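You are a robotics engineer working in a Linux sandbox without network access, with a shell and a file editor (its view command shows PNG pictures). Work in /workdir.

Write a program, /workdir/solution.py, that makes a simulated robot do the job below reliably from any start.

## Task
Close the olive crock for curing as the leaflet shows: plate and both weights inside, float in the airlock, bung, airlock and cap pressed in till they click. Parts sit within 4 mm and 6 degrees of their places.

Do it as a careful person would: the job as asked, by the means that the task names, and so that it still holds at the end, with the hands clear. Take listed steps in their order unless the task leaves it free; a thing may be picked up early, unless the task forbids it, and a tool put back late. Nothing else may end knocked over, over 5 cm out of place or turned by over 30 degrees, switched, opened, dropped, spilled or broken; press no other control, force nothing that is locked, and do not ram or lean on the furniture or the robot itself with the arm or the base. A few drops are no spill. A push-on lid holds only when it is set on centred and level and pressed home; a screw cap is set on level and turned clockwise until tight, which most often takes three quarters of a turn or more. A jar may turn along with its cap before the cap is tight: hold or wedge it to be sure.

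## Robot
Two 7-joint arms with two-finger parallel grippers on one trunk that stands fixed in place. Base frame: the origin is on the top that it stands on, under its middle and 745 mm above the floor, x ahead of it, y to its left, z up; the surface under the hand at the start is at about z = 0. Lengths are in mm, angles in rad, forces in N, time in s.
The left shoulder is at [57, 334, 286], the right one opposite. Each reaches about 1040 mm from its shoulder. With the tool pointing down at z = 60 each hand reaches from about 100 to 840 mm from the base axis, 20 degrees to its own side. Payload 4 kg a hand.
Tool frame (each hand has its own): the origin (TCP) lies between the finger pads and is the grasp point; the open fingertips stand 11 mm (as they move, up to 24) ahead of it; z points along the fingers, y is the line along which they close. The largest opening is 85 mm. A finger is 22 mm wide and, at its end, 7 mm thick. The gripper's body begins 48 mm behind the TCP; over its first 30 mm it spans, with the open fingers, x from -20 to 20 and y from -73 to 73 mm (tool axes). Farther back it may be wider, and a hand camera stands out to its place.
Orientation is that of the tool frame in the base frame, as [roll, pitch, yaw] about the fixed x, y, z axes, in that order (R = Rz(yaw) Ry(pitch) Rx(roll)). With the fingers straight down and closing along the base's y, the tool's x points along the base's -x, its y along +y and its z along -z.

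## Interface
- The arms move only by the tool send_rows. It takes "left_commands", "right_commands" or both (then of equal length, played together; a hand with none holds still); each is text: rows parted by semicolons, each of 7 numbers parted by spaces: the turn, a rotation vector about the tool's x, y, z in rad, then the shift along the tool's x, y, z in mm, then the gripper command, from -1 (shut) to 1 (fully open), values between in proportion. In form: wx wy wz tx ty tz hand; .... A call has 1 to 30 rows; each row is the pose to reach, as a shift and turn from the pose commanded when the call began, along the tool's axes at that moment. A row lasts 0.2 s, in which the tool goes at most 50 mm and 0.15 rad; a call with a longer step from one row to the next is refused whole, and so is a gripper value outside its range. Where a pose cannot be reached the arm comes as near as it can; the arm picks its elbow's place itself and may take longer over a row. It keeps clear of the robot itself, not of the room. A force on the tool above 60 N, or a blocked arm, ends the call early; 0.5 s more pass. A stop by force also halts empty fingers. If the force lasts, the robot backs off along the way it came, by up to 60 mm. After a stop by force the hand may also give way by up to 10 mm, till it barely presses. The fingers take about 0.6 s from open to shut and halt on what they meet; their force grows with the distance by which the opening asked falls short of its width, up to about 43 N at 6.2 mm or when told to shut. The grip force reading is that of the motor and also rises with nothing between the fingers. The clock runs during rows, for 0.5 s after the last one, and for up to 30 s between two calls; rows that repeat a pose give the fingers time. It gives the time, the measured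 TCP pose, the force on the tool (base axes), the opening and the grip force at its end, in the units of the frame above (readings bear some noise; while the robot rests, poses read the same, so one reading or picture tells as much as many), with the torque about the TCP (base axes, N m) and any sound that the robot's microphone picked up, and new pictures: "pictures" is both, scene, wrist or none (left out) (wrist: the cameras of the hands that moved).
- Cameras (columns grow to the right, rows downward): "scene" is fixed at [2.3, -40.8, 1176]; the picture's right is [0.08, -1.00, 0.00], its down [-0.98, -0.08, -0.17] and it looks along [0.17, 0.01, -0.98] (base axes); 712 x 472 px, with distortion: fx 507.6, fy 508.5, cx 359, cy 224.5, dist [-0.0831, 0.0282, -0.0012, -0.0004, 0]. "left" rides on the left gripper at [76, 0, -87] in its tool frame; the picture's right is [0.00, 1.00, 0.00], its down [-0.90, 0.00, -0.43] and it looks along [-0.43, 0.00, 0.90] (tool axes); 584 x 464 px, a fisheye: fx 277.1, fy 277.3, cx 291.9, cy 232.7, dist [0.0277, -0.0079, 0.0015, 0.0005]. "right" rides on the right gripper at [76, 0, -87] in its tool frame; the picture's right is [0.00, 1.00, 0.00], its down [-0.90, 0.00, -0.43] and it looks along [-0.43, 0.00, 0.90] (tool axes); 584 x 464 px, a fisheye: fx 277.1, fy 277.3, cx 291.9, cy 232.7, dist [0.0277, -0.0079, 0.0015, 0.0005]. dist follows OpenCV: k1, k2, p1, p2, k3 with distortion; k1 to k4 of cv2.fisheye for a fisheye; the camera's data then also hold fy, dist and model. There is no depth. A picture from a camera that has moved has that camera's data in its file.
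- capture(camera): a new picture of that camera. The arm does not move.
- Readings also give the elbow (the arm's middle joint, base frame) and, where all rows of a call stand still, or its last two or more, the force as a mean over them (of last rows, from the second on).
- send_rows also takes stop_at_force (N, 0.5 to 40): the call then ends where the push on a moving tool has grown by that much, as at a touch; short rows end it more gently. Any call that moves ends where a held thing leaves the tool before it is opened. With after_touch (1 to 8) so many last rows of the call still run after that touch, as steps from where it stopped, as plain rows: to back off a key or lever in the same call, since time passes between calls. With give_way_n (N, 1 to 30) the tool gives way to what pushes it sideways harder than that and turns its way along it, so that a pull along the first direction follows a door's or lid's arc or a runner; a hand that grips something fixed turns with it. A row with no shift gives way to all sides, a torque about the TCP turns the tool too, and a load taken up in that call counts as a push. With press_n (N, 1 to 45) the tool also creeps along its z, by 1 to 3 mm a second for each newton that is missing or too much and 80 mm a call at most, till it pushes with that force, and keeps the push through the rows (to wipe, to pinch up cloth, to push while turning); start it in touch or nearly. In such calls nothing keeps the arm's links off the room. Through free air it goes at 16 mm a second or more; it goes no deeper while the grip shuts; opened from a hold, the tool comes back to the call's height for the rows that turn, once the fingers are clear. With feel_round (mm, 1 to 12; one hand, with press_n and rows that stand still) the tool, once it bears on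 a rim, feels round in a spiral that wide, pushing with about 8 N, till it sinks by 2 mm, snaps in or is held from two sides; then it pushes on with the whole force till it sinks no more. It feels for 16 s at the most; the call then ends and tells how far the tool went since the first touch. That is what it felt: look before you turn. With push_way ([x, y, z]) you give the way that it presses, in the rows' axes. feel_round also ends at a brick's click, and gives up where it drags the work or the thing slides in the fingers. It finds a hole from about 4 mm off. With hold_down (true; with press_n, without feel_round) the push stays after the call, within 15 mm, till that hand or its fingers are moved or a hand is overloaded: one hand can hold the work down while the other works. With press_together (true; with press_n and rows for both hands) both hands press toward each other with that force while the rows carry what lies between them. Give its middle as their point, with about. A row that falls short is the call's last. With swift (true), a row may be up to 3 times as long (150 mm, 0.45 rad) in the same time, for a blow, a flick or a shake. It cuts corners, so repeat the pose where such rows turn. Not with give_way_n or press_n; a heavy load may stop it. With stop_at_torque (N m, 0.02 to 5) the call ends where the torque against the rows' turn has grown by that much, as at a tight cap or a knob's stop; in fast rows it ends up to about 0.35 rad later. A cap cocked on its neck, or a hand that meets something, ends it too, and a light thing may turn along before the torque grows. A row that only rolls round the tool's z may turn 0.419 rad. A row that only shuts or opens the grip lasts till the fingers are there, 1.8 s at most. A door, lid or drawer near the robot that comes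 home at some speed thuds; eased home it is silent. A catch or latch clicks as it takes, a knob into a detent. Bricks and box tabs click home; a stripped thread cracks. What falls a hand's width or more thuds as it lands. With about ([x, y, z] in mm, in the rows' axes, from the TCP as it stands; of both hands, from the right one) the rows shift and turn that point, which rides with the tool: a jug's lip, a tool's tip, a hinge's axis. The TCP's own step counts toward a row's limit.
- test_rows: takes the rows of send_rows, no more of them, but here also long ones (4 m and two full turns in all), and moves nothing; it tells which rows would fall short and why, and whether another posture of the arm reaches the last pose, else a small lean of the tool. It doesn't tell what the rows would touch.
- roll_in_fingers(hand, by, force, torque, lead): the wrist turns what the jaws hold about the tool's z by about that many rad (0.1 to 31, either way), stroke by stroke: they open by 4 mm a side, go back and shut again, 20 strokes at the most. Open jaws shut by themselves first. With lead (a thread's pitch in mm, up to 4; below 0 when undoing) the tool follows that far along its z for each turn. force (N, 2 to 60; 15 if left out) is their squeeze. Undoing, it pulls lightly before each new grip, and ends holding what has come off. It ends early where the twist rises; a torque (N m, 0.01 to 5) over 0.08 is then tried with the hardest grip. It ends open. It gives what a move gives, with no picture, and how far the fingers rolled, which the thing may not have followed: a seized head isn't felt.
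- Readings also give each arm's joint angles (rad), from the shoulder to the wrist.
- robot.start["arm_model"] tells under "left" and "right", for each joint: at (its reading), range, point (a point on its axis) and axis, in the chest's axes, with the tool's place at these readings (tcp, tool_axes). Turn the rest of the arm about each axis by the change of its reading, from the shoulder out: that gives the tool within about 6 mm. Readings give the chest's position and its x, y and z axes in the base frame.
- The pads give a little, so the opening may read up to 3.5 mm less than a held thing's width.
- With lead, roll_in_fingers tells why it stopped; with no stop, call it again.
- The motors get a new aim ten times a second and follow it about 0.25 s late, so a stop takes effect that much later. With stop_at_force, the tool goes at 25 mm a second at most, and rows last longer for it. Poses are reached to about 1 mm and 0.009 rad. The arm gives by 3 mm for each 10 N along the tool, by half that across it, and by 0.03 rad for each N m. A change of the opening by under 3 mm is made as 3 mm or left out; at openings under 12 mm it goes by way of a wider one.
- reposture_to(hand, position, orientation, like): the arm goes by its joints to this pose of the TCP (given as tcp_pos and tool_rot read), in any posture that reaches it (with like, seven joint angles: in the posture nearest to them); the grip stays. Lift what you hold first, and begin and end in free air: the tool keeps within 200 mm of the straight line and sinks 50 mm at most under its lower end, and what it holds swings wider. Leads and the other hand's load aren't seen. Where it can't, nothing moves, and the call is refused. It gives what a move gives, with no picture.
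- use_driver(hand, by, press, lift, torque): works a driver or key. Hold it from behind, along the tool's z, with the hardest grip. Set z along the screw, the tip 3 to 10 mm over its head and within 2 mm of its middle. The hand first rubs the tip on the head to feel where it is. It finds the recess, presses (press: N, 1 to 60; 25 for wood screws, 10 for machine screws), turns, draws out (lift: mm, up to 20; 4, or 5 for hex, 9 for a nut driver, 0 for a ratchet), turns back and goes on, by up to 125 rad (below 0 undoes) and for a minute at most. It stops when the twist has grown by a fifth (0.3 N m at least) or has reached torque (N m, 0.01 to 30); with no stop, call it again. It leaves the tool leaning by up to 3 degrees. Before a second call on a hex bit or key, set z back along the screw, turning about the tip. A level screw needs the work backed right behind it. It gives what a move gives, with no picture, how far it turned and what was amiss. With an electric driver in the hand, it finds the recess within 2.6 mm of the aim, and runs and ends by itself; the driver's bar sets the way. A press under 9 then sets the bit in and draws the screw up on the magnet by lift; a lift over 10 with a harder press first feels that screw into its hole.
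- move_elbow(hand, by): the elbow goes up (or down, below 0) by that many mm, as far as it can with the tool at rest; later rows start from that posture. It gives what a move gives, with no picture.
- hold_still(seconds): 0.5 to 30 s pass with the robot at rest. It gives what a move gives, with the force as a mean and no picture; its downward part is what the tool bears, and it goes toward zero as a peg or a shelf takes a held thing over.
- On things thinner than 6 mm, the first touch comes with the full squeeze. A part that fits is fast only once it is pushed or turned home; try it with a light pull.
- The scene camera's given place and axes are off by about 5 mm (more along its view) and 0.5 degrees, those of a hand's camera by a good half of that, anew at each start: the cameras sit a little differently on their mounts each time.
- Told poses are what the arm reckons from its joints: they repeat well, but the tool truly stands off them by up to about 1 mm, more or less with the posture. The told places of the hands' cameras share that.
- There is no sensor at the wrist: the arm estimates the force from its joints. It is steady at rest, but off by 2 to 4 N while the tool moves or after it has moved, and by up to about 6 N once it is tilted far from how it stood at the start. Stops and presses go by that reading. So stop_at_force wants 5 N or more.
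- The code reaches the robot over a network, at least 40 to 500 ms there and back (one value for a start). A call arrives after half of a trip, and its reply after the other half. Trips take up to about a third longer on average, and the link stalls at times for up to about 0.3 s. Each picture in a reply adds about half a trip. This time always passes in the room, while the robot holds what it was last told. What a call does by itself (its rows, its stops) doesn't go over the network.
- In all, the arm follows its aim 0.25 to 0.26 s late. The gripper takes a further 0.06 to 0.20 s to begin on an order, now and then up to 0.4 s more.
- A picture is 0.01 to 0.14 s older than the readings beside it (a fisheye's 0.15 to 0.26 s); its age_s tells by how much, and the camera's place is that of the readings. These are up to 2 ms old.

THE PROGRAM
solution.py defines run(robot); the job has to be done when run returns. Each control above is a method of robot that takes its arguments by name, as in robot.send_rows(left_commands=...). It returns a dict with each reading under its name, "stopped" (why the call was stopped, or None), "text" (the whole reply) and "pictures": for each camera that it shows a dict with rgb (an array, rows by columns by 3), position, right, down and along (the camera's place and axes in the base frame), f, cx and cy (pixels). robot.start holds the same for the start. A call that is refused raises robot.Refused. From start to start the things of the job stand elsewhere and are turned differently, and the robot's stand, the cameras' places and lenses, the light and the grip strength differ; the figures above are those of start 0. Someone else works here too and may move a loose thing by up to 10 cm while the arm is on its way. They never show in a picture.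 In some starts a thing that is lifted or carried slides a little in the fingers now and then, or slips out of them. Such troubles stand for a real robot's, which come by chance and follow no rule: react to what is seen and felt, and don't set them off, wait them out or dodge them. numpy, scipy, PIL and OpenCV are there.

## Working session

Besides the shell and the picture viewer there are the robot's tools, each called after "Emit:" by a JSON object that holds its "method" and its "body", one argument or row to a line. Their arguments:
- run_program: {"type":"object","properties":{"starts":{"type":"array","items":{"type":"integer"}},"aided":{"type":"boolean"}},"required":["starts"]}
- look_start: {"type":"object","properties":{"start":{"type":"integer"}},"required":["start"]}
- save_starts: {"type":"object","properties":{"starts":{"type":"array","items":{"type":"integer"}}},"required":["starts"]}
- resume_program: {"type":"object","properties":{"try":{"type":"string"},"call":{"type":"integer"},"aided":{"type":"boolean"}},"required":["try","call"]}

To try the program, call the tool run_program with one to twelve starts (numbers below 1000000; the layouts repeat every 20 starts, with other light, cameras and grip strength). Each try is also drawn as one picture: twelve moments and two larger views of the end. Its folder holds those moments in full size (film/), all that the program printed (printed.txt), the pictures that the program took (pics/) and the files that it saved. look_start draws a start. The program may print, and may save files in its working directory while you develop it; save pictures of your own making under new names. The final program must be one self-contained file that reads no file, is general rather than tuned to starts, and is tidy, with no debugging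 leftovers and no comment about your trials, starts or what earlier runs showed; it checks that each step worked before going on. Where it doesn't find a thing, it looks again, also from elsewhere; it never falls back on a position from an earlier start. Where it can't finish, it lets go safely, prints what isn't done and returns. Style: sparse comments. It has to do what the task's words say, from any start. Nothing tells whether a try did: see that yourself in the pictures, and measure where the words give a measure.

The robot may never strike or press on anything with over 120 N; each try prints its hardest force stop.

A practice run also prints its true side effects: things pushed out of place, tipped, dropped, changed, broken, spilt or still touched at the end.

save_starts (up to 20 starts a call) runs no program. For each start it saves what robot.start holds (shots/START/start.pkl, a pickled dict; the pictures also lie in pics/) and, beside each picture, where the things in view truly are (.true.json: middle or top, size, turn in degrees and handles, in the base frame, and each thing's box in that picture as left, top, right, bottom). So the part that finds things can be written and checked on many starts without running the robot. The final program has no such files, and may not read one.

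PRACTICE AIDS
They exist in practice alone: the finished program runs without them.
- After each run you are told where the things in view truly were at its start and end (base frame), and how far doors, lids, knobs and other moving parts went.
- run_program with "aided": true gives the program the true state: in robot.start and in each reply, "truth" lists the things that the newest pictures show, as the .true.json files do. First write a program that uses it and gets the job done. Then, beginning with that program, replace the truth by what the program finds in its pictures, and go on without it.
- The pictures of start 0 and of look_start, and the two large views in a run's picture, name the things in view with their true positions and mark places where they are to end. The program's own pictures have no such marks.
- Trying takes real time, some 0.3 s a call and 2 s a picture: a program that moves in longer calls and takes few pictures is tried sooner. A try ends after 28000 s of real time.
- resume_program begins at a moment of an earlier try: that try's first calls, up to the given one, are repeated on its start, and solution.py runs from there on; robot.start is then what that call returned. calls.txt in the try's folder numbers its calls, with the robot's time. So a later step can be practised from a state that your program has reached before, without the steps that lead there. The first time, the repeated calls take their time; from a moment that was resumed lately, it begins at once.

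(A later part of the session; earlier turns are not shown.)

View /workdir/view/m.png

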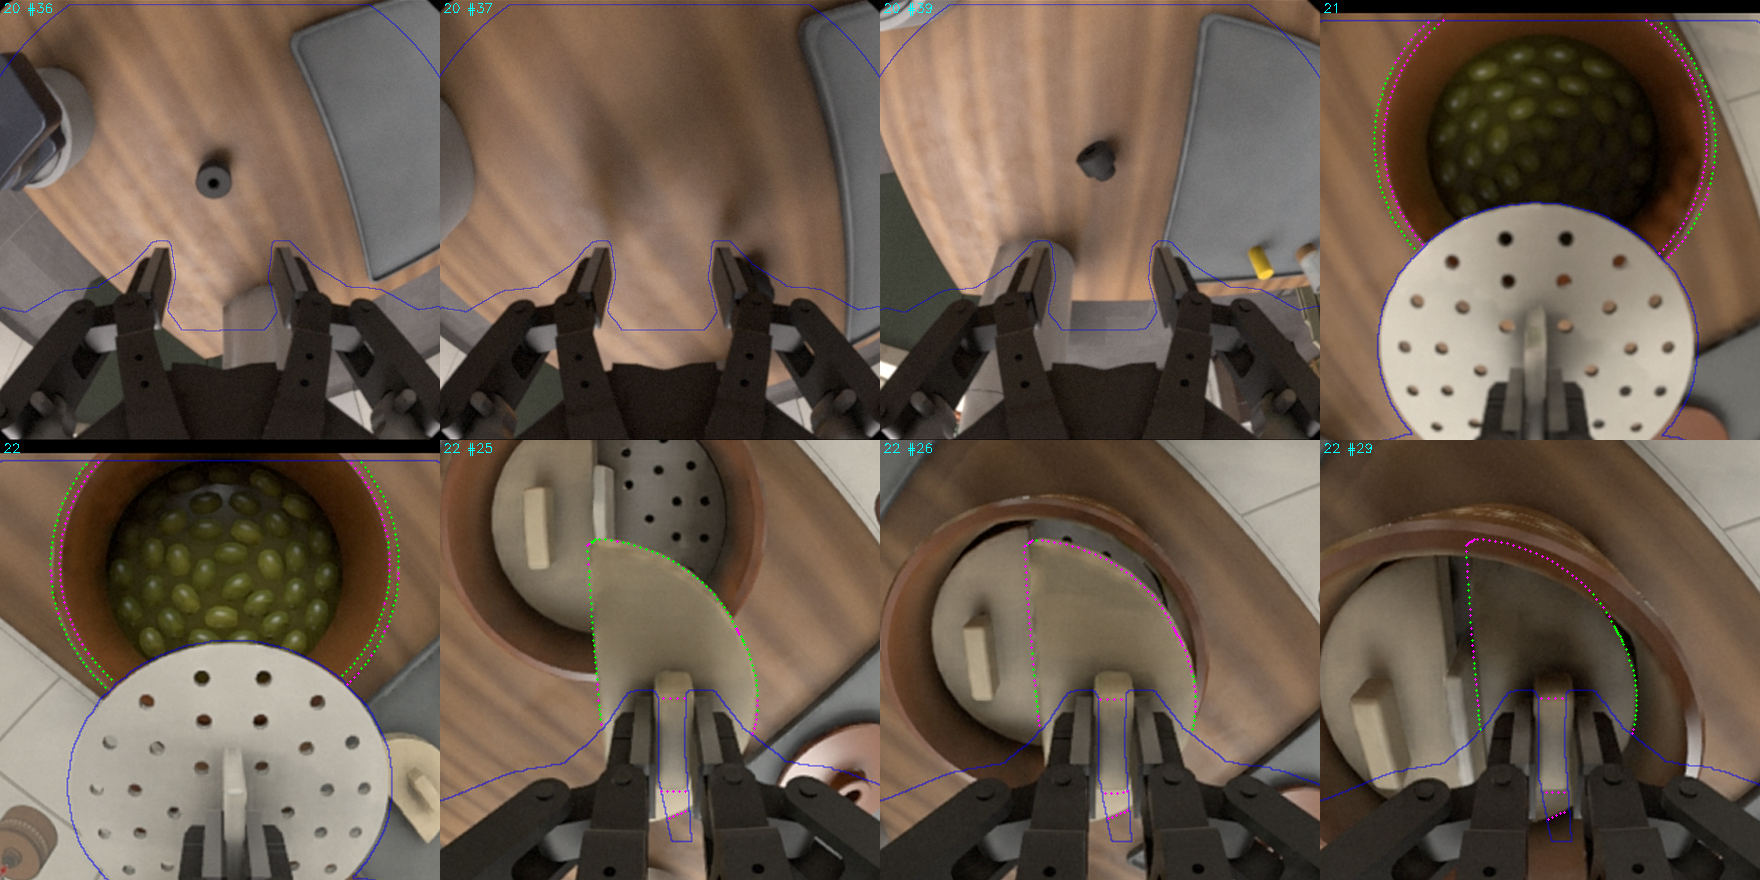

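```bash
cd /workdir; ls; wc -l src/*; cat build.sh
```

```text
__pycache__
build.sh
dev
final.py
pics
runs
shots
solution.py
src
start0
view
   75 src/a_head.py
   61 src/b_find.py
   66 src/b_parts.py
  135 src/b_view.py
  145 src/c_arm.py
  318 src/d_job.py
  239 src/job0.py
   22 src/parts0.py
   34 src/truth0.py
   68 src/z_dev.py
 1163 total
#!/bin/sh
cd /workdir/src; cat a_head.py b_parts.py b_view.py b_find.py c_arm.py d_job.py > ../final.py
if [ "$1" = final ]; then cp ../final.py ../solution.py; else cat ../final.py z_dev.py $2 > ../solution.py; fi
python3 -m py_compile ../solution.py
```

```bash
cd /workdir; cat src/a_head.py src/b_parts.py src/b_view.py
```

```text
"""Closes the olive crock in the leaflet's order: plate, two weights, lid, bung, airlock, float, cap."""
from dataclasses import dataclass, replace

import cv2
import numpy as np
from scipy.spatial.transform import Rotation

UP = np.array([0.0, 0.0, 1.0])
FLAT = np.array([1.0, 1.0, 0.0])
FINGERS_DOWN = np.diag([-1.0, 1.0, -1.0])


class Trouble(Exception):
    """A step went wrong in a way that another attempt may mend."""


def unit(v):
    return v / (np.linalg.norm(v, axis=-1, keepdims=True) + 1e-12)


def wrap(angle):
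    return (angle + np.pi) % (2 * np.pi) - np.pi


def turn(vector):
    return cv2.Rodrigues(np.asarray(vector, float))[0]


def turn_between(a, b):
    """Rotation vector, in the axes of a, that takes a to b."""
    return Rotation.from_matrix(a.T @ b).as_rotvec()


def heading(angle):
    return np.array([np.cos(angle), np.sin(angle), 0.0])


def tool_axes(yaw, lean=0.0):
    """Fingers down, camera toward -heading(yaw); a lean about the closing line raises the camera."""
    return turn(yaw * UP) @ FINGERS_DOWN @ turn([0, lean, 0])


class Pose:
    def __init__(self, p, R=np.eye(3)):
        self.p, self.R = np.array(p, float), np.array(R, float)

    def __matmul__(self, other):
        return Pose(self.place(other.p), self.R @ other.R)

    def __add__(self, shift):
        return Pose(self.p + shift, self.R)

    def place(self, points):
        return np.asarray(points) @ self.R.T + self.p

    def inverse(self):
        return Pose(-self.R.T @ self.p, self.R.T)

    def at_height(self, z):
        return Pose(self.p * FLAT + z * UP, self.R)

    def apart(self, other):
        return np.linalg.norm((self.p - other.p)[:2])

    @property
    def yaw(self):
        return np.arctan2(self.R[1, 1], self.R[0, 1]) - np.pi / 2

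    @property
    def tilt(self):
        return np.arccos(np.clip(self.R[2, 2], -1, 1))


def upright(p, yaw=0.0):
    return Pose(p, turn(yaw * UP))


def disc(radius, z):
    angles = np.radians(np.arange(0, 360, 5))
    return np.c_[radius * np.cos(angles), radius * np.sin(angles), np.full(len(angles), z)]


def drum(radius, low, high):
    return np.vstack([disc(radius, low), disc(radius, high)])


def slab(length, width, *heights):
    return np.array([(x * length / 2, y * width / 2, z) for x in (-1, 1) for y in (-1, 1) for z in heights])


def half_moon(radius, chord, handle, *heights):
    angles = np.linspace(np.arcsin(chord / radius), np.pi - np.arcsin(chord / radius), 37)
    return np.array([(radius * np.cos(a), radius * np.sin(a) - handle, z) for a in angles for z in heights])


@dataclass(frozen=True, eq=False)
class Part:
    """A part's frame has its origin at the foot, under the handle's middle; z is up, x runs along a handle."""
    name: str
    radius: float
    height: float
    pieces: tuple       # convex point sets, each with its shade against what surrounds it
    colour: tuple       # ranges of hue, saturation and value
    stands: float = 0   # usual height of the foot when loose
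    seat: float = 0     # height of the foot when fitted
    width: float = 0    # between the fingers
    hold: float = 0     # height at which the fingers take it
    floor: float = 0    # height that the fingertips keep above
    period: float = 0   # turn after which it looks the same; 0 if round
    tips: float = 0     # opening at which the fingertips press it till it clicks
    squeeze: float = 0  # opening asked for while it is held

    def tinted(self, hsv):
        low, high = np.array(self.colour, np.float32).T
        hsv = np.where(hsv > [330, 2, 2], hsv - 360, hsv)
        return np.all((low <= hsv) & (hsv <= high), -1)


BRIGHT, DARK, ANY = 1, -1, 0
HUES = (-30, 330)
CROCK = Part('crock', 75, 115, ((disc(75, 112.5), ANY), (disc(69.5, 115), DARK)), (HUES, (0, 1), (0, 1)))
OPEN_CROCK = replace(CROCK, colour=((40, 110), (0.25, 1), (0.03, 0.7)))
PLATE = Part('plate', 63.5, 38, ((slab(57.2, 5.7, 37.6), BRIGHT), (drum(63.4, 0, 4.6), BRIGHT)),
             (HUES, (0, 0.32), (0.2, 1)), stands=5, seat=62, width=6, hold=28, floor=16, period=np.pi)
WEIGHT = Part('weight', 62, 34, ((slab(38.5, 11.3, 33.3), BRIGHT), (half_moon(61.5, 4.7, 31, 0, 15.8), ANY)),
              ((20, 75), (0.08, 0.55), (0.18, 1)), stands=5, seat=66, width=12, hold=27, floor=18, period=2 * np.pi)
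LID = Part('lid', 75, 33, ((disc(10.15, 32.4), DARK), (drum(21.9, 26, 32), ANY), (drum(74.9, 7, 13), ANY)),
           ((0, 32), (0.12, 1), (0.15, 1)), stands=5, seat=108, width=44, hold=28, floor=20)
BUNG = Part('bung', 15, 27, ((disc(4.6, 26.8), DARK), (drum(14.9, 11, 26.8), DARK), (drum(9.5, 0, 11), DARK)),
            (HUES, (0, 0.5), (0, 0.33)), stands=2, seat=130, width=30, hold=20, floor=13, tips=6, squeeze=26)
AIRLOCK = Part('airlock', 18, 62, ((disc(15.45, 62), DARK), (disc(18.15, 62), BRIGHT), (drum(18.15, 14.5, 62), BRIGHT)),
               (HUES, (0, 0.42), (0.28, 1)), stands=7, seat=143, width=36, hold=50, floor=38, tips=24)
FLOAT = Part('float', 11, 40, ((drum(10.5, 0, 38.7), ANY),),
             ((34, 65), (0.48, 1), (0.35, 1)), stands=5, seat=160, width=22, hold=33, floor=26)
CAP = Part('cap', 22, 15, ((drum(21.4, 0, 13.8), ANY),),
           ((-20, 12), (0.5, 1), (0.2, 1)), stands=5, seat=197, width=44, hold=9, floor=3.5, tips=14)


def fingertip(gap):
    """How far the fingertips stand ahead of the TCP at this opening."""
    return 24 - 13 * (gap / 85) ** 2.6


def sample(image, pixels):
    pixels = pixels.astype(np.float32)
    return cv2.remap(image, pixels[..., 0], pixels[..., 1], cv2.INTER_LINEAR, borderMode=cv2.BORDER_REPLICATE)


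def rim(points, eye):
    """Those points of a convex piece that form its outline as seen from the eye, in order."""
    rays = points - eye
    along = unit(rays.mean(0))
    across = unit(np.cross(along, np.eye(3)[np.abs(along).argmin()]))
    flat = rays @ np.c_[across, np.cross(along, across)] / (rays @ along)[:, None]
    return points[cv2.convexHull(1000 * flat.astype(np.float32), returnPoints=False)[:, 0]]


def walk(corners, step):
    """Evenly spaced points round a closed line, with the way that it runs at each."""
    closed = np.vstack([corners, corners[:1]])
    run = np.r_[0, np.cumsum(np.linalg.norm(np.diff(closed, axis=0), axis=1))]
    at = np.arange(step / 2, run[-1], step)
    point = lambda s: np.stack([np.interp(s % run[-1], run, column) for column in closed.T], 1)
    return point(at), unit(point(at + 0.5) - point(at - 0.5))


def camera_of(picture):
    return Pose(picture['position'], np.c_[picture['right'], picture['down'], picture['along']])


class View:
    """A hand camera's picture; hidden marks what the hand covers."""

    def __init__(self, picture, mount, tool, gap):
        self.lens, self.mount, self.tool = picture, mount, tool
        self.told = camera_of(picture)
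        rgb = cv2.GaussianBlur(picture['rgb'].astype(np.float32) / 255, (0, 0), 0.7)
        self.lab, self.hsv = cv2.cvtColor(rgb, cv2.COLOR_RGB2Lab), cv2.cvtColor(rgb, cv2.COLOR_RGB2HSV)
        self.hidden = np.ones(rgb.shape[:2], np.uint8)
        cv2.circle(self.hidden, (int(picture['cx']), int(picture['cy'])), int(picture['f']), 0, -1)
        cv2.rectangle(self.hidden, (0, 0), rgb.shape[1::-1], 1, 7)
        tip = fingertip(gap)
        for side in (-1, 1):
            joints = [(11, gap / 2, gap / 2 + 8, tip), (11, gap / 2, gap / 2 + 14, tip - 22),
                      (14, gap / 2, gap / 2 + 22, tip - 42), (20, 0.4 * gap, gap / 2 + 30, tip - 52), (22, 0, 76, -64)]
            for pair in zip(joints, joints[1:]):
                self.cover(self.hidden, tool.place([(x, side * y, z) for wide, *span, z in pair
                                                    for x in (-wide, wide) for y in span]))
        self.cover(self.hidden, tool.place(slab(76, 150, -48, -70) * [0.6, 1, 1]))

    @property
    def camera(self):
        return self.told @ self.mount

    def project(self, points):
        x, y, z = np.moveaxis(self.camera.inverse().place(points), -1, 0)
        aside = np.hypot(x, y) + 1e-9
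        angle = np.minimum(np.arctan2(aside, z), 1.6)
        scale = angle * np.polyval([*self.lens['dist'][::-1], 1], angle ** 2) / aside
        return np.stack([x * scale * self.lens['f'] + self.lens['cx'], y * scale * self.lens['fy'] + self.lens['cy']], -1)

    def cover(self, mask, points):
        line = np.round(self.project(walk(rim(points, self.camera.p), 4)[0])).astype(np.int32)
        cv2.fillPoly(mask, [line], 1)
        cv2.polylines(mask, [line], True, 1, 4)

    def hide(self, part, pose):
        for points, _ in part.pieces:
            self.cover(self.hidden, pose.place(points))

    def outline(self, part, pose, masked=True):
        """The part's visible edge points, the ways that its edges run there, and their shades."""
        eye = pose.inverse().place(self.camera.p)
        hidden, found = self.hidden * masked, []
        for piece, shade in sorted(part.pieces, key=lambda piece: abs(piece[0][:, 2].mean() - eye[2])):
            points, ways = walk(rim(piece, eye), max(np.linalg.norm(eye) / 130, part.radius / 30))
            free = sample(hidden, self.project(pose.place(points))[None])[0] == 0
            found.append(np.c_[points, ways, np.full(len(points), shade)][free])
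            if np.ptp(piece[:, 2]):
                self.cover(hidden, pose.place(piece))
        found = np.vstack(found)
        return found[:, :3], found[:, 3:6], found[:, 6]

    def edges(self, part, pose, reach):
        """For each edge point of the part: the nearby edge in the picture, and how sharp it is."""
        points, ways, shades = self.outline(part, pose)
        pixels, steps = self.project(pose.place(points)), np.arange(-reach - 1, reach + 1.1, 0.5)
        normals = unit(self.project(pose.place(points + 0.5 * ways)) - pixels)[:, ::-1] * [1, -1]
        if not len(points):
            return points, normals, pixels, shades
        strip = pixels[:, None] + steps[:, None] * normals[:, None]
        colours = sum(sample(self.lab, strip + side * normals[:, None, ::-1] * [1, -1]) for side in (-1.2, 0, 1.2)) / 3
        change, steps = colours[:, :-2] - colours[:, 2:], steps[1:-1]
        sharp = np.linalg.norm(change, axis=2) * (change[..., 0] * shades[:, None] >= 0)
        peaks = sharp[:, 1:-1] * (sharp[:, 1:-1] >= np.maximum(sharp[:, :-2], sharp[:, 2:]))
        best = 1 + np.argmax(peaks * np.exp(-(steps[1:-1] / reach) ** 2), axis=1)
        before, at, after = (sharp[np.arange(len(best)), best + k] for k in (-1, 0, 1))
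        offset = steps[best] + np.clip(0.25 * (after - before) / np.maximum(2 * at - before - after, 1e-6), -0.25, 0.25)
        return points, normals, pixels + offset[:, None] * normals, at * (at >= np.maximum(before, after))

    def agreement(self, part, pose):
        """The share of the part's visible outline that lies on an edge of the picture."""
        points, _, targets, sharp = self.edges(part, pose, 4)
        miss = np.linalg.norm(self.project(pose.place(points)) - targets, axis=1)
        return np.sum((miss < 1) & (sharp > 1)) / (len(points) + 5)


def fit(part, views, guess, spread, axes=np.eye(3), mount_spread=(0,) * 6, reaches=(5, 3, 2, 2), seeds=None):
    """Moves the part's model, and the camera's mount if it is free, till the outlines lie on the pictures' edges."""
    spread = np.r_[spread, mount_spread].astype(float)
    basis = np.diag(spread)[spread > 0]
    x = np.zeros(len(basis))

    def moved(x):
        step = x @ basis
        for view in views if any(mount_spread) else ():
            view.mount = Pose(step[6:9], turn(step[9:]))
        return Pose(guess.p + axes @ step[:3], turn(axes @ step[3:6]) @ guess.R)

    def misses(x):
        pose = moved(x)
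        return np.concatenate([np.sum((view.project(pose.place(points)) - targets) * normals, 1)
                               for view, (points, normals, targets, _) in zip(views, edges)])

    for reach in reaches:
        edges = [view.edges(part, pose, reach) for view, pose in zip(views, seeds or [moved(x)] * len(views))]
        seeds = None
        trust = np.concatenate([sharp ** 2 / (sharp ** 2 + 4) * 150 / (len(sharp) + 20) for *_, sharp in edges])
        miss = misses(x)
        slope = np.stack([(misses(x + 0.01 * axis) - miss) / 0.01 for axis in np.eye(len(x))], 1)
        step = np.zeros(len(x))
        for width in (10 * reach, reach, reach / 2, reach / 4, reach / 4):
            weight = trust / (1 + ((miss + slope @ step) / width) ** 2) ** 2
            step = -np.linalg.solve(slope.T * weight @ slope + np.eye(len(x)), slope.T * weight @ miss + x)
        x += step
    return moved(x)
```

```bash
cd /workdir; cat src/b_find.py src/c_arm.py
```

```text
CREDIBLE = 0.42


def vote(view, part, poses, centre, reach):
    """Slides each pose's outline over the level square round the centre; gives the best places with their scores."""
    eye = view.camera.p
    outlines = [view.outline(part, pose, False)[:2] for pose in poses]
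    level = np.median(poses[0].place(outlines[0][0])[:, 2])
    flat = lambda points: (eye + (points - eye) * ((level - eye[2]) / (points[:, 2] - eye[2]))[:, None])[:, :2]
    cell = max(np.linalg.norm(eye - poses[0].p) / 330, (reach + part.radius) / 260)
    size = int(max(np.abs(flat(pose.place(o[0])) - pose.p[:2]).max() for o, pose in zip(outlines, poses)) / cell) + 3
    steps = cell * np.arange(-int(reach / cell) - size, int(reach / cell) + size + 1)
    ground = np.stack([*np.meshgrid(centre[0] + steps, centre[1] + steps), np.full((len(steps),) * 2, level)], -1)
    pixels = view.project(ground)
    seen = sample(view.hidden, pixels) == 0
    dx, dy = (cv2.Sobel(sample(view.lab, pixels), cv2.CV_32F, k, 1 - k, scale=1 / 8) for k in (1, 0))
    grain = ((dx + 1j * dy) ** 2).sum(2) / ((dx ** 2 + dy ** 2).sum(2) + 3) * seen
    tinted = (part.tinted(sample(view.hsv, pixels)) & seen).astype(np.float32)
    slide = lambda image, kernel: cv2.filter2D(np.float32(image), -1, np.float32(kernel))[size:-size, size:-size]
    scores = []
    for (points, ways), pose in zip(outlines, poses):
        spots = flat(pose.place(points))
        ways = unit(flat(pose.place(points + ways)) - spots)
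        spots = np.round((spots - pose.p[:2]) / cell).astype(np.int32) + size
        edge, face = np.zeros((2 * size + 1,) * 2, complex), np.zeros((2 * size + 1,) * 2, np.uint8)
        np.add.at(edge, (spots[:, 1], spots[:, 0]), -(ways @ [1, 1j]) ** 2 / len(spots))
        cv2.fillConvexPoly(face, cv2.convexHull(spots), 1)
        shown = np.maximum(slide(seen, face / face.sum()), 0.4)
        scores.append((slide(grain.real, edge.real) + slide(grain.imag, edge.imag)) / shown
                      * np.clip(slide(tinted, face / face.sum()) / shown / 0.4, 0, 1))
    best, which = np.max(scores, 0), np.argmax(scores, 0)
    peaks = np.argwhere((best == cv2.dilate(best, np.ones((size | 1,) * 2))) & (best > 0.12))
    found = [(best[i, j], Pose([*ground[i + size, j + size, :2], poses[which[i, j]].p[2]], poses[which[i, j]].R))
             for i, j in peaks]
    return sorted(found, key=lambda item: -item[0])


def find(view, part, poses, centre, reach, spread):
    """The part's poses near the centre that the picture bears out, with their qualities, the best first."""
    found = []
    for score, rough in vote(view, part, poses, centre, reach)[:4 if reach > 30 else 2]:
        if reach > 30 and score > 0.25:
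            there = [Pose(rough.p * FLAT + pose.p[2] * UP, pose.R) for pose in poses]
            score, rough = (vote(view, part, there, rough.p, 8) + [(score, rough)])[0]
        pose = fit(part, [view], rough, spread)
        found.append(((view.agreement(part, pose) + score) / 2, pose))
    return sorted((item for item in found if item[0] > CREDIBLE), key=lambda item: -item[0])


def standing(part, at):
    return [upright(at, yaw) for yaw in np.arange(0, part.period or 0.1, 0.13)]


def relocate(view, part, pose, reach, rise=2.5, swivel=0.1):
    """The part's pose near where it is expected, or None."""
    swivel *= bool(part.period)
    poses = [pose @ upright([0, 0, 0], yaw) for yaw in sorted({-swivel, 0, swivel})]
    found = find(view, part, poses, pose.p, reach, (3, 3, rise, 0, 0, swivel))
    return found[0][1] if found else None


class Arm:
    def __init__(self, robot, side):
        self.robot, self.side = robot, side
        self.reading = robot.start
        self.model = robot.start['arm_model'][side]
        self.chest = np.array(robot.start['chest position'], float)
        self.shoulder = np.array(self.model['point'][0]) * FLAT + self.chest
        self.lens = self.pose.inverse() @ camera_of(robot.start['pictures'][side])
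        self.mount = Pose([0, 0, 0])
        self.opening = 85.0
        self.load = self.held = None
        self.clicked = False

    def read(self, key):
        return np.array(self.reading[f'{self.side}_{key}'], float)

    @property
    def pose(self):
        return Pose(self.read('tcp_pos'), Rotation.from_euler('xyz', self.read('tool_rot')).as_matrix())

    @property
    def gap(self):
        return float(self.read('finger_gap'))

    def look(self):
        picture = self.robot.capture(camera=self.side)['pictures'][self.side]
        return View(picture, self.mount, camera_of(picture) @ self.lens.inverse(), self.gap)

    def bearing(self, point):
        return np.arctan2(point[1] - self.shoulder[1], point[0] - self.shoulder[0])

    def twist(self, pose):
        """The tool's yaw about the arm's plane; the last joint ends at 0 and at 2 pi."""
        return (pose.yaw - self.bearing(pose.p - 309 * pose.R[:, 2])) % (2 * np.pi)

    def forward(self, joints):
        frame, axes, points = Pose(self.chest), [], []
        for axis, point, angle in zip(self.model['axis'], self.model['point'], joints - self.model['at']):
            axes.append(frame.R @ axis)
            points.append(frame.place(point))
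            R = turn(np.array(axis) * angle)
            frame = frame @ Pose(point - R @ point, R)
        return frame @ Pose(self.model['tcp'], np.array(self.model['tool_axes']).T), np.array(axes), np.array(points)

    def posture(self, pose):
        """Joint angles that reach the pose with the elbow up and room in every joint, or None."""
        wrist = pose.p - 309 * pose.R[:, 2]
        if not 250 < np.linalg.norm(wrist - self.shoulder) < 722:
            return None
        sign = -self.model['axis'][0][2]
        joints = np.array([-sign * self.bearing(wrist), 0.4, 0, 1.7, 0, 1.0, sign * (np.pi - self.twist(pose))])
        free = [0, 1, 3, 4, 5, 6]
        for _ in range(30):
            tool, axes, points = self.forward(joints)
            error = np.r_[pose.p - tool.p, 200 * tool.R @ turn_between(tool.R, pose.R)]
            if np.linalg.norm(error) < 0.5:
                room = np.minimum(*((np.array(self.model['range']) - joints[:, None]) * [-1, 1]).T)
                return joints if np.all(room > [0.2, 0.2, 0.2, 0.03, 0.3, 0.1, 0.25]) else None
            jacobian = np.c_[np.cross(axes, tool.p - points), 200 * axes][free].T
            step = np.linalg.solve(jacobian.T @ jacobian + 20 * np.eye(6), jacobian.T @ error)
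            joints[free] += step * min(1, 0.4 / np.abs(step).max())
        return None

    def reaches(self, *poses):
        return all(self.posture(pose) is not None for pose in poses)

    def rows(self, poses):
        base = self.pose.inverse()
        steps = [base @ pose for pose in poses]
        grip = np.clip(self.opening / 42.5 - 1, -1, 1)
        rows = [np.r_[turn_between(np.eye(3), step.R), step.p, grip] for step in steps]
        return {f'{self.side}_commands': '; '.join(' '.join(f'{v:.4f}' for v in row) for row in rows)}

    def send(self, poses, **options):
        self.reading = self.robot.send_rows(**self.rows(poses), pictures='none', **options)
        self.clicked |= 'snap' in self.reading['text']
        return self.reading['stopped']

    def follow(self, poses):
        """Goes through the poses, which are expected to lie in free air."""
        for first in range(0, len(poses), 20):
            stopped = self.send(poses[first:first + 20])
            if stopped:
                raise Trouble(f'the {self.side} arm was stopped: {stopped}')

    def line(self, goal, step):
        start = self.pose
        spin = turn_between(start.R, goal.R)
        count = int(max(np.linalg.norm(goal.p - start.p) / step, np.linalg.norm(spin) / 0.12)) + 1
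        return [Pose(start.p + (goal.p - start.p) * s, start.R @ turn(spin * s))
                for s in np.linspace(0, 1, count + 1)[1:]]

    def glide(self, goal, step=30):
        self.follow(self.line(goal, step))

    def settle(self, goal, within=0.35):
        for _ in range(4):
            self.follow(self.line(goal, 20) + [goal])
            if np.linalg.norm(self.pose.p - goal.p) < within:
                break

    def swing(self, goal):
        """A straight move whose turn keeps off the end of the last joint."""
        start = self.pose
        yaw = self.twist(goal) - self.twist(start) + wrap(
            self.bearing(goal.p - 309 * goal.R[:, 2]) - self.bearing(start.p - 309 * start.R[:, 2]))
        rest = turn_between(turn(yaw * UP) @ start.R, goal.R)
        count = int(max(np.linalg.norm(goal.p - start.p) / 32, (abs(yaw) + np.linalg.norm(rest)) / 0.11)) + 1
        self.follow([Pose(start.p + (goal.p - start.p) * s, turn(yaw * s * UP) @ start.R @ turn(rest * s))
                     for s in np.linspace(0, 1, count + 1)[1:]])

    def rise(self, z):
        if self.pose.p[2] < z - 1:
            self.glide(self.pose.at_height(z))

    def travel(self, goal, height):
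        """Takes the empty hand to the goal by way of that height, ending with the elbow up."""
        self.rise(height)
        over = goal.at_height(max(height, goal.p[2]))
        joints = self.posture(over)
        try:
            if joints is None:
                self.swing(over)
            else:
                self.reading = self.robot.reposture_to(
                    hand=self.side, position=over.p.tolist(), like=joints.tolist(),
                    orientation=Rotation.from_matrix(over.R).as_euler('xyz').tolist())
        except self.robot.Refused:
            self.swing(over)
        self.settle(goal, 3)
        if np.linalg.norm(self.pose.p - goal.p) > 5:
            raise Trouble(f'the {self.side} arm fell short')

    def lower(self, depth, force):
        """Goes straight down until something pushes back; tells whether it did."""
        return bool(self.send(self.line(self.pose + -depth * UP, 4.5), stop_at_force=force))

    def push(self, force, **options):
        self.send([self.pose] * 8, press_n=force, push_way=(self.pose.R.T @ -UP).tolist(), **options)

    def set_fingers(self, opening):
        self.opening = opening
        self.send([self.pose] * 2)
```

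```bash
cd /workdir; cat src/d_job.py src/z_dev.py
```

```text
@dataclass(eq=False)
class Thing:
    part: Part
    pose: Pose
    quality: float = 1

    def overlaps(self, other):
        return self.pose.apart(other.pose) < max(28 if t.part is WEIGHT else t.part.radius for t in (self, other))


def hand_spheres(gap):
    side = [(0, s * (gap / 2 + 8), 0, 14) for s in (-1, 1)] + [(0, s * (gap / 4 + 34), -45, 20) for s in (-1, 1)]
    back = [(0, 0, -85, 42), (0, 0, -140, 48), (0, 0, -210, 50), (0, 0, -290, 52), (76, 0, -95, 28), (55, 0, -170, 45)]
    return np.array(side + back, float)


def grasp_of(part, yaw, lean):
    R = tool_axes(yaw, lean)
    depth = (part.hold - part.floor - 11 * abs(np.sin(lean))) / np.cos(lean)
    return Pose(part.hold * UP + (depth - fingertip(part.width)) * R[:, 2], R)


class Job:
    def __init__(self, robot):
        self.arms = Arm(robot, 'left'), Arm(robot, 'right')
        self.loose, self.fitted = [], []

    @property
    def top(self):
        return max([CROCK.height] + [thing.part.seat + thing.part.height for thing in self.fitted])

    @property
    def clear(self):
        return self.top + 100

    def park(self, arm):
        side = np.sign(arm.shoulder[1])
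        aside = max([310] + [280 + side * thing.pose.p[1] for thing in self.fitted[:1]])
        arm.travel(Pose([270, side * aside, 370], tool_axes(np.pi)), self.clear)

    def note(self, thing):
        rivals = [other for other in self.loose if other.overlaps(thing)]
        if all(other.quality < thing.quality for other in rivals) and not any(map(thing.overlaps, self.fitted)):
            self.loose = [other for other in self.loose if other not in rivals] + [thing]

    def known(self, part):
        return max((thing for thing in self.loose if thing.part is part), key=lambda t: t.quality, default=None)

    def scan(self, view, parts, centre, reach):
        for part in parts:
            poses = standing(part, view.camera.p * FLAT + part.stands * UP)
            for quality, pose in find(view, part, poses, centre, reach, (4, 4, 3, 0, 0, 0.1 * bool(part.period))):
                if quality > 0.5 and 40 < pose.p[0] < 520:
                    self.note(Thing(part, pose, quality))

    def survey(self, arm, parts, x, aside, yaw):
        y = aside * np.sign(arm.shoulder[1])
        arm.travel(Pose([x, y, 360], tool_axes(yaw)), self.clear)
        self.scan(arm.look(), parts, [300, y], 380)

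    def seek(self, arm, part):
        for station in STATIONS[1:] + STATIONS[:1]:
            if not self.known(part):
                self.survey(arm, [part], *station)
        if not self.known(part):
            raise Trouble(f'the {part.name} is not to be seen')
        return self.known(part)

    def confirm(self, view, thing, reach):
        """Updates the thing's pose; if it has gone, looks for it nearby."""
        pose = relocate(view, thing.part, thing.pose, reach)
        if pose is None:
            self.loose.remove(thing)
            self.scan(view, [thing.part], thing.pose.p, 130)
            raise Trouble(f'the {thing.part.name} is not where it was')
        thing.pose = pose

    def calibrate(self, arm, part):
        """Finds how the camera sits on its mount from four views of a large part."""
        thing, views, seeds = self.seek(arm, part), [], []
        for twist, height, back in ((1.57, 250, 65), (1.57, 130, 0), (4.71, 130, 0), (4.71, 250, 65)):
            R = tool_axes(arm.bearing(thing.pose.p) + twist)
            goal = Pose(thing.pose.p * FLAT + height * UP - back * R[:, 0], R)
            if views:
                arm.swing(goal)
                arm.settle(goal, 3)
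            else:
                arm.travel(goal, self.clear)
            views.append(arm.look())
            guesses = [relocate(views[-1], part, thing.pose + rise * UP, 25, 4) for rise in (-7, 0, 7)]
            if not any(guesses):
                self.confirm(views[-1], thing, 25)
            seeds.append(max(filter(None, guesses), key=lambda pose: views[-1].agreement(part, pose)))
        guess = Pose(np.mean([seed.p for seed in seeds], 0) * FLAT + part.stands * UP, seeds[1].R)
        pose = fit(part, views, guess, (5, 5, 0, 0, 0, 0.1 * bool(part.period)),
                   mount_spread=(3, 3, 4, 0.006, 0.006, 0.006), reaches=(3, 4, 3, 2, 2), seeds=seeds)
        if min(view.agreement(part, pose) for view in views) < 0.6:
            thing.pose = seeds[-1].at_height(part.stands)
            raise Trouble(f'the views of the {part.name} disagree')
        arm.mount, thing.pose = views[0].mount, pose

    def clearance(self, tool, gap, target):
        spheres = hand_spheres(gap)
        centres = tool.place(spheres[:, :3])
        posts = [(*arm.shoulder[:2], 62, 350) for arm in self.arms] + [(20, 0, 58, 120)]
        posts += [(*thing.pose.p[:2], thing.part.radius, thing.pose.p[2] + thing.part.height)
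                  for thing in self.loose + self.fitted if thing is not target]
        x, y, radius, top = np.array(posts).T
        aside = np.hypot(centres[:, :1] - x, centres[:, 1:2] - y) - radius
        room = np.hypot(np.maximum(aside, 0), np.maximum(centres[:, 2:] - top, 0)) - spheres[:, 3:]
        return min(room.min(), (centres[2:, 2] - spheres[2:, 3]).min() - 5)

    def plan(self, arm, thing, goals):
        """The tool's pose in the part's frame: as upright as reach and neighbours allow."""
        part, options = thing.part, []
        for yaw in (0, np.pi) if part.period else np.radians(np.arange(0, 360, 15)):
            for lean in np.radians(np.arange(-44, 45, 4)):
                grasp = grasp_of(part, yaw, lean)
                tool = thing.pose @ grasp
                if np.linalg.norm(tool.p - 309 * tool.R[:, 2] - arm.shoulder) > 252:
                    room = self.clearance(tool, part.width + 24, thing)
                    cost = 10 * abs(lean) + 0.3 * max(0, 20 - room) + 0.3 * abs(abs(arm.twist(tool) - np.pi) - 1.4)
                    options.append((cost + 0.02 * max(0, tool.place([76, 0, -87])[0] - 440), grasp))
        for _, grasp in sorted(options, key=lambda option: option[0]):
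            tool = thing.pose @ grasp
            if arm.reaches(tool, tool + 100 * UP) and any(arm.reaches(goal @ grasp) for goal in goals):
                return grasp
        raise Trouble(f'the {part.name} is out of reach')

    def fetch(self, arm, part, goals):
        thing = self.seek(arm, part)
        grasp = self.plan(arm, thing, goals)
        arm.opening = part.width + 24
        arm.travel(thing.pose @ grasp + 100 * UP, self.clear)
        above = arm.look()
        self.confirm(above, thing, 25)
        arm.settle(thing.pose @ grasp + 90 * UP, 1)
        blocked = arm.lower(90, 10)
        near, expected = arm.look(), thing.pose
        self.confirm(near, thing, 12)
        if blocked or thing.pose.apart(expected) > 5:
            raise Trouble(f'the fingers did not get round the {part.name}')
        thing.pose = fit(part, [above, near], thing.pose, (2, 2, 2, 0, 0, 0.05 * bool(part.period)))
        arm.settle(thing.pose @ grasp, 0.6)
        arm.set_fingers(part.squeeze)
        if not -8 < arm.gap - part.width < 3:
            raise Trouble(f'the fingers missed the {part.name}')
        self.loose.remove(thing)
        arm.load, arm.held = thing, Pose((arm.pose.inverse() @ thing.pose).p * [1, 0, 1], grasp.R.T)
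        arm.taken = arm.held
        arm.glide(arm.pose + 30 * UP, 10)

    def track(self, arm):
        """Looks how the load sits in the fingers now."""
        view, part = arm.look(), arm.load.part
        guesses = [view.tool @ (arm.taken + [0, 0, slide]) for slide in np.arange(-12, 15)]
        rough = max(guesses, key=lambda pose: view.agreement(part, pose))
        pose = fit(part, [view], rough, (0.4, 0.5, 2, 0, 0, 0), view.tool.R)
        if view.agreement(part, pose) > 0.3:
            arm.held = view.tool.inverse() @ pose
        view.hide(part, view.tool @ arm.held)
        return view

    def sight(self, part, goal, held):
        """Where the camera sees the seat past the load."""
        tool = goal.at_height(self.top + 30) @ held.inverse()
        camera = tool.place([76, 0, -87])
        angle = np.radians(-8 if part in (PLATE, LID) else 5)
        ray = tool.R @ [-np.sin(angle), 0, np.cos(angle)]
        return tool + (goal.p - camera - ray * (self.top - camera[2]) / ray[2]) * FLAT

    def seats(self, arm, part, base):
        """The poses in which the part counts as fitted."""
        centre = base.pose.at_height(part.seat)
        if part is WEIGHT:
            seats = [centre @ upright([0, 0, 0], yaw) @ Pose([0, 32.2, 0]) for yaw in (0, np.pi)]
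            return [seat for seat in seats if not any(t.part is WEIGHT and t.pose.apart(seat) < 20 for t in self.fitted)]
        yaws = (np.pi / 2, -np.pi / 2) if part is PLATE else np.radians(np.arange(0, 360, 15))
        return [upright(centre.p, arm.bearing(centre.p) + yaw) for yaw in yaws]

    def aim(self, arm, base):
        """Carries the load to just over its seat; gives the seat."""
        part, grasp = arm.load.part, arm.held.inverse()
        options = [seat for seat in self.seats(arm, part, base)
                   if arm.reaches(seat @ grasp, self.sight(part, seat, arm.held))]
        if not options:
            raise Trouble(f'the seat of the {part.name} is out of reach')
        goal = min(options, key=lambda seat: abs(arm.twist(seat @ grasp) - np.clip(arm.twist(arm.pose), 1.4, 4.9)))
        sight = self.sight(part, goal, arm.held)
        arm.rise(sight.p[2])
        arm.swing(sight)
        arm.settle(sight, 2)
        view = self.track(arm)
        for thing in self.fitted:
            if thing.part is WEIGHT and base.part is PLATE:
                view.hide(WEIGHT, thing.pose)
        before = base.pose
        base.pose = relocate(view, base.part, before, 20, 0, 0)
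        if base.pose is None:
            base.pose = before
            raise Trouble(f'the {base.part.name} is not where it was')
        goal = base.pose @ before.inverse() @ goal
        arm.glide((goal @ arm.held.inverse()).at_height(sight.p[2]), 20)
        for _ in range(2):
            arm.settle(goal.at_height(self.top + 9) @ arm.held.inverse(), 1)
            held = arm.held
            self.track(arm)
            if np.linalg.norm(arm.held.p - held.p) < 1.5:
                break
        arm.settle(goal.at_height(self.top + 3) @ arm.held.inverse())
        return goal

    def proud(self, arm):
        self.track(arm)
        return (arm.pose @ arm.held).p[2] - arm.load.part.seat

    def insert(self, arm):
        part = arm.load.part
        if part is FLOAT:
            if arm.lower(arm.pose.p[2] - self.top - 1.5 - fingertip(part.width), 7):
                raise Trouble('the float caught on the airlock')
            return
        arm.lower((arm.pose @ arm.held).p[2] - part.seat + 10, 7)
        for help in ({}, {'feel_round': 3}, None):
            if self.proud(arm) < 3.5:
                return
            if help is not None:
                arm.push(10, **help)
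        raise Trouble(f'the {part.name} did not go in')

    def release(self, arm):
        part = arm.load.part
        arm.set_fingers(part.width + (12 if part is WEIGHT else 20))
        arm.load = arm.held = None
        arm.glide(arm.pose + 30 * UP, 12)

    def press(self, arm, part, goal):
        arm.opening = part.tips
        top = part.seat + part.height
        arm.settle(Pose(goal.p * FLAT + (top + 10 + fingertip(part.tips)) * UP, tool_axes(arm.pose.yaw)), 0.6)
        arm.lower(14, 6)
        for force in (15, 25, 35, 45):
            if not arm.clicked:
                arm.push(force)
        for _ in range(4):
            if not arm.clicked and arm.read('contact_force')[2] < 53:
                arm.send(arm.line(arm.pose + -2.5 * UP, 1.3))
        for _ in range(2):
            arm.send(arm.line(arm.pose + 20 * UP, 10))
        if not arm.clicked:
            raise Trouble(f'the {part.name} did not click')

    def inspect(self, arm, part, goal, base):
        R, height = tool_axes(arm.pose.yaw), max(self.top, part.seat + part.height) + 75
        arm.rise(height)
        arm.settle(Pose(base.pose.p * FLAT + height * UP - 65 * R[:, 0], R), 2)
        pose = relocate(arm.look(), part, goal, 12, 0)
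        if pose is None or pose.apart(goal) > 3 or part.period and abs(wrap(pose.yaw - goal.yaw)) > 0.08:
            raise Trouble(f'the {part.name} is not in its place')
        self.fitted.append(Thing(part, pose))

    def place(self, arm, part, base):
        if arm.load is None:
            self.fetch(arm, part, self.seats(arm, part, base))
        goal = self.aim(arm, base)
        arm.clicked = False
        self.insert(arm)
        self.release(arm)
        if part.tips:
            self.press(arm, part, goal)
        self.inspect(arm, part, goal, base)

    def persist(self, arm, step, *arguments):
        for attempts_left in reversed(range(6)):
            try:
                return step(arm, *arguments)
            except Trouble as trouble:
                print(trouble)
                if not attempts_left:
                    raise
                self.recover(arm)

    def recover(self, arm):
        if arm.load and arm.gap < arm.load.part.width - 8 or arm.gap < 2:
            arm.load = arm.held = None
        if arm.load is None and arm.opening < arm.gap + 3:
            arm.set_fingers(arm.gap + 15)
        arm.rise(self.clear)

    def run(self):
        for arm in reversed(self.arms):
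            self.survey(arm, (OPEN_CROCK, LID, PLATE, WEIGHT, CAP, FLOAT, AIRLOCK, BUNG), *STATIONS[0])
        crock = self.persist(self.arms[0], self.seek, OPEN_CROCK)
        self.loose.remove(crock)
        self.fitted.append(Thing(CROCK, crock.pose.at_height(0)))
        for steps in STEPS:
            first = self.known(steps[0][0])
            arm, other = self.arms if first is None or first.pose.p[1] > 0 else self.arms[::-1]
            self.park(other)
            self.persist(arm, self.calibrate, steps[0][0])
            for part, base in steps:
                self.persist(arm, self.place, part, next(thing for thing in self.fitted if thing.part is base))
        self.park(arm)


STATIONS = ((300, 290, np.pi), (230, 220, 2.0), (230, 220, -2.0), (300, 80, np.pi), (380, 300, np.pi))
STEPS = (((PLATE, CROCK), (WEIGHT, PLATE), (WEIGHT, PLATE)),
         ((LID, CROCK), (BUNG, LID), (AIRLOCK, BUNG), (FLOAT, AIRLOCK), (CAP, AIRLOCK)))


def run(robot):
    job = Job(robot)
    try:
        job.run()
    except Trouble:
        print('not done')


import inspect as _inspect, json as _json, sys as _sys, traceback as _tb
_LOG, _T = [], {'truth': None}
_NAME = {'crock': 'olive crock', 'plate': 'pressing plate', 'weight': 'half-moon weight', 'lid': 'crock lid', 'bung': 'rubber bung', 'airlock': 'airlock body', 'float': 'airlock float', 'cap': 'airlock cap'}


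def _true(part, near):
    ts = [t for t in _T['truth'] or [] if t['name'] == _NAME[part.name]]
    if not ts:
        return ''
    mid = near.place([0, 2.4 * (part is WEIGHT), part.height / 2])
    t = min(ts, key=lambda t: np.linalg.norm(np.array(t['centre']) - mid))
    d = mid - [*t['centre'][:2], sum(t['foot_top_z']) / 2]
    return f"err={d.round(1).tolist()}" + (f" yaw={np.degrees(wrap((near.yaw - np.radians(t['yaw'])) * 2) / 2):.1f}" if part.period else '') + (f" TILT={t['tilt']}" if t['tilt'] > 1 else '')


def _look(self):
    reply = self.robot.capture(camera=self.side)
    picture = reply['pictures'][self.side]
    view = View(picture, self.mount, camera_of(picture) @ self.lens.inverse(), self.gap)
    stack = [f for f in _inspect.stack()[1:8] if not f.function.startswith('_')]
    part = next((f.frame.f_locals['part'].name for f in stack if 'part' in f.frame.f_locals), '')
    tag = '<'.join(f.function for f in stack[:2])
    _T['truth'] = reply.get('truth')
    _LOG.append(dict(tag=tag + ' ' + part, side=self.side, p=view.tool.p.tolist(), R=view.tool.R.tolist(), gap=self.gap, truth=reply.get('truth'), clock=self.reading['clock'],
                     mount=[self.mount.p.tolist(), self.mount.R.tolist()], held=self.held and [self.held.p.tolist(), self.held.R.tolist()]))
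    _json.dump(_LOG, open('log.json', 'w'))
    view.number = len(_LOG) - 1
    return view


def _wrap(owner, name, after):
    inner = getattr(owner, name) if owner else globals()[name]

    def _outer(*a, **k):
        result = inner(*a, **k)
        after(result, *a, **k)
        return result
    setattr(owner, name, _outer) if owner else globals().__setitem__(name, _outer)


def _sent(stopped, arm, poses, **o):
    odd = [l[:140] for l in arm.reading['text'].split('\n') if not l.startswith(('clock', 'left_', 'right_', 'chest')) and 'joints allow' not in l]
    o.pop('push_way', None)
    if odd or o:
        print(f"  {arm.reading['clock']:6.1f} {arm.side} {o or ''} p={arm.pose.p.round(1).tolist()} F={arm.read('contact_force').tolist()} gap={arm.gap}", odd or '')


Arm.look = _look
_wrap(Arm, 'send', _sent)
_wrap(None, 'find', lambda r, view, part, poses, centre, reach, spread: (r or reach < 200) and print(f"   find #{view.number} {part.name} r{reach}:", '; '.join(f"{q:.2f} {p.p.round(1).tolist()} {_true(part, p)}" for q, p in r)))
_wrap(Job, 'calibrate', lambda r, job, arm, part: print('  mount', arm.side, arm.mount.p.round(2), np.degrees(turn_between(np.eye(3), arm.mount.R)).round(2)))
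_wrap(Job, 'plan', lambda g, job, arm, thing, goals: print(f"{arm.reading['clock']:6.1f} PLAN {thing.part.name} at {thing.pose.p.round().tolist()} lean {np.degrees(np.arcsin(g.R[2, 0])):.0f} twist {arm.twist(thing.pose @ g):.2f} room {job.clearance(thing.pose @ g, thing.part.width + 24, thing):.0f}"))
_wrap(Job, 'fetch', lambda r, job, arm, part, goals: print(f"   held {arm.held.p.round(1).tolist()} gap {arm.gap} from {arm.load.pose.p.round(1).tolist()} {_true(part, arm.load.pose)}"))
_wrap(Job, 'track', lambda v, job, arm: print(f"   track #{v.number} {arm.held.p.round(1).tolist()} foot-seat {(arm.pose @ arm.held).p[2] - arm.load.part.seat:.1f} gap {arm.gap} {_true(arm.load.part, v.tool @ arm.held)}"))
_wrap(Job, 'inspect', lambda r, job, arm, part, goal, base: print(f"{arm.reading['clock']:6.1f} DONE {part.name} off {(job.fitted[-1].pose.p - goal.p).round(1).tolist()}"))
_run = run


def run(robot):
    _sys.stdout = open('out.txt', 'w', buffering=1)
    try:
        _run(robot)
    except Exception:
        _tb.print_exc(file=_sys.stdout)
    _sys.stdout = _sys.__stdout__
    print(''.join(l for l in open('out.txt') if not l.startswith(' ') and not l[:4].strip().replace('.', '').isdigit())[-500:])
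```

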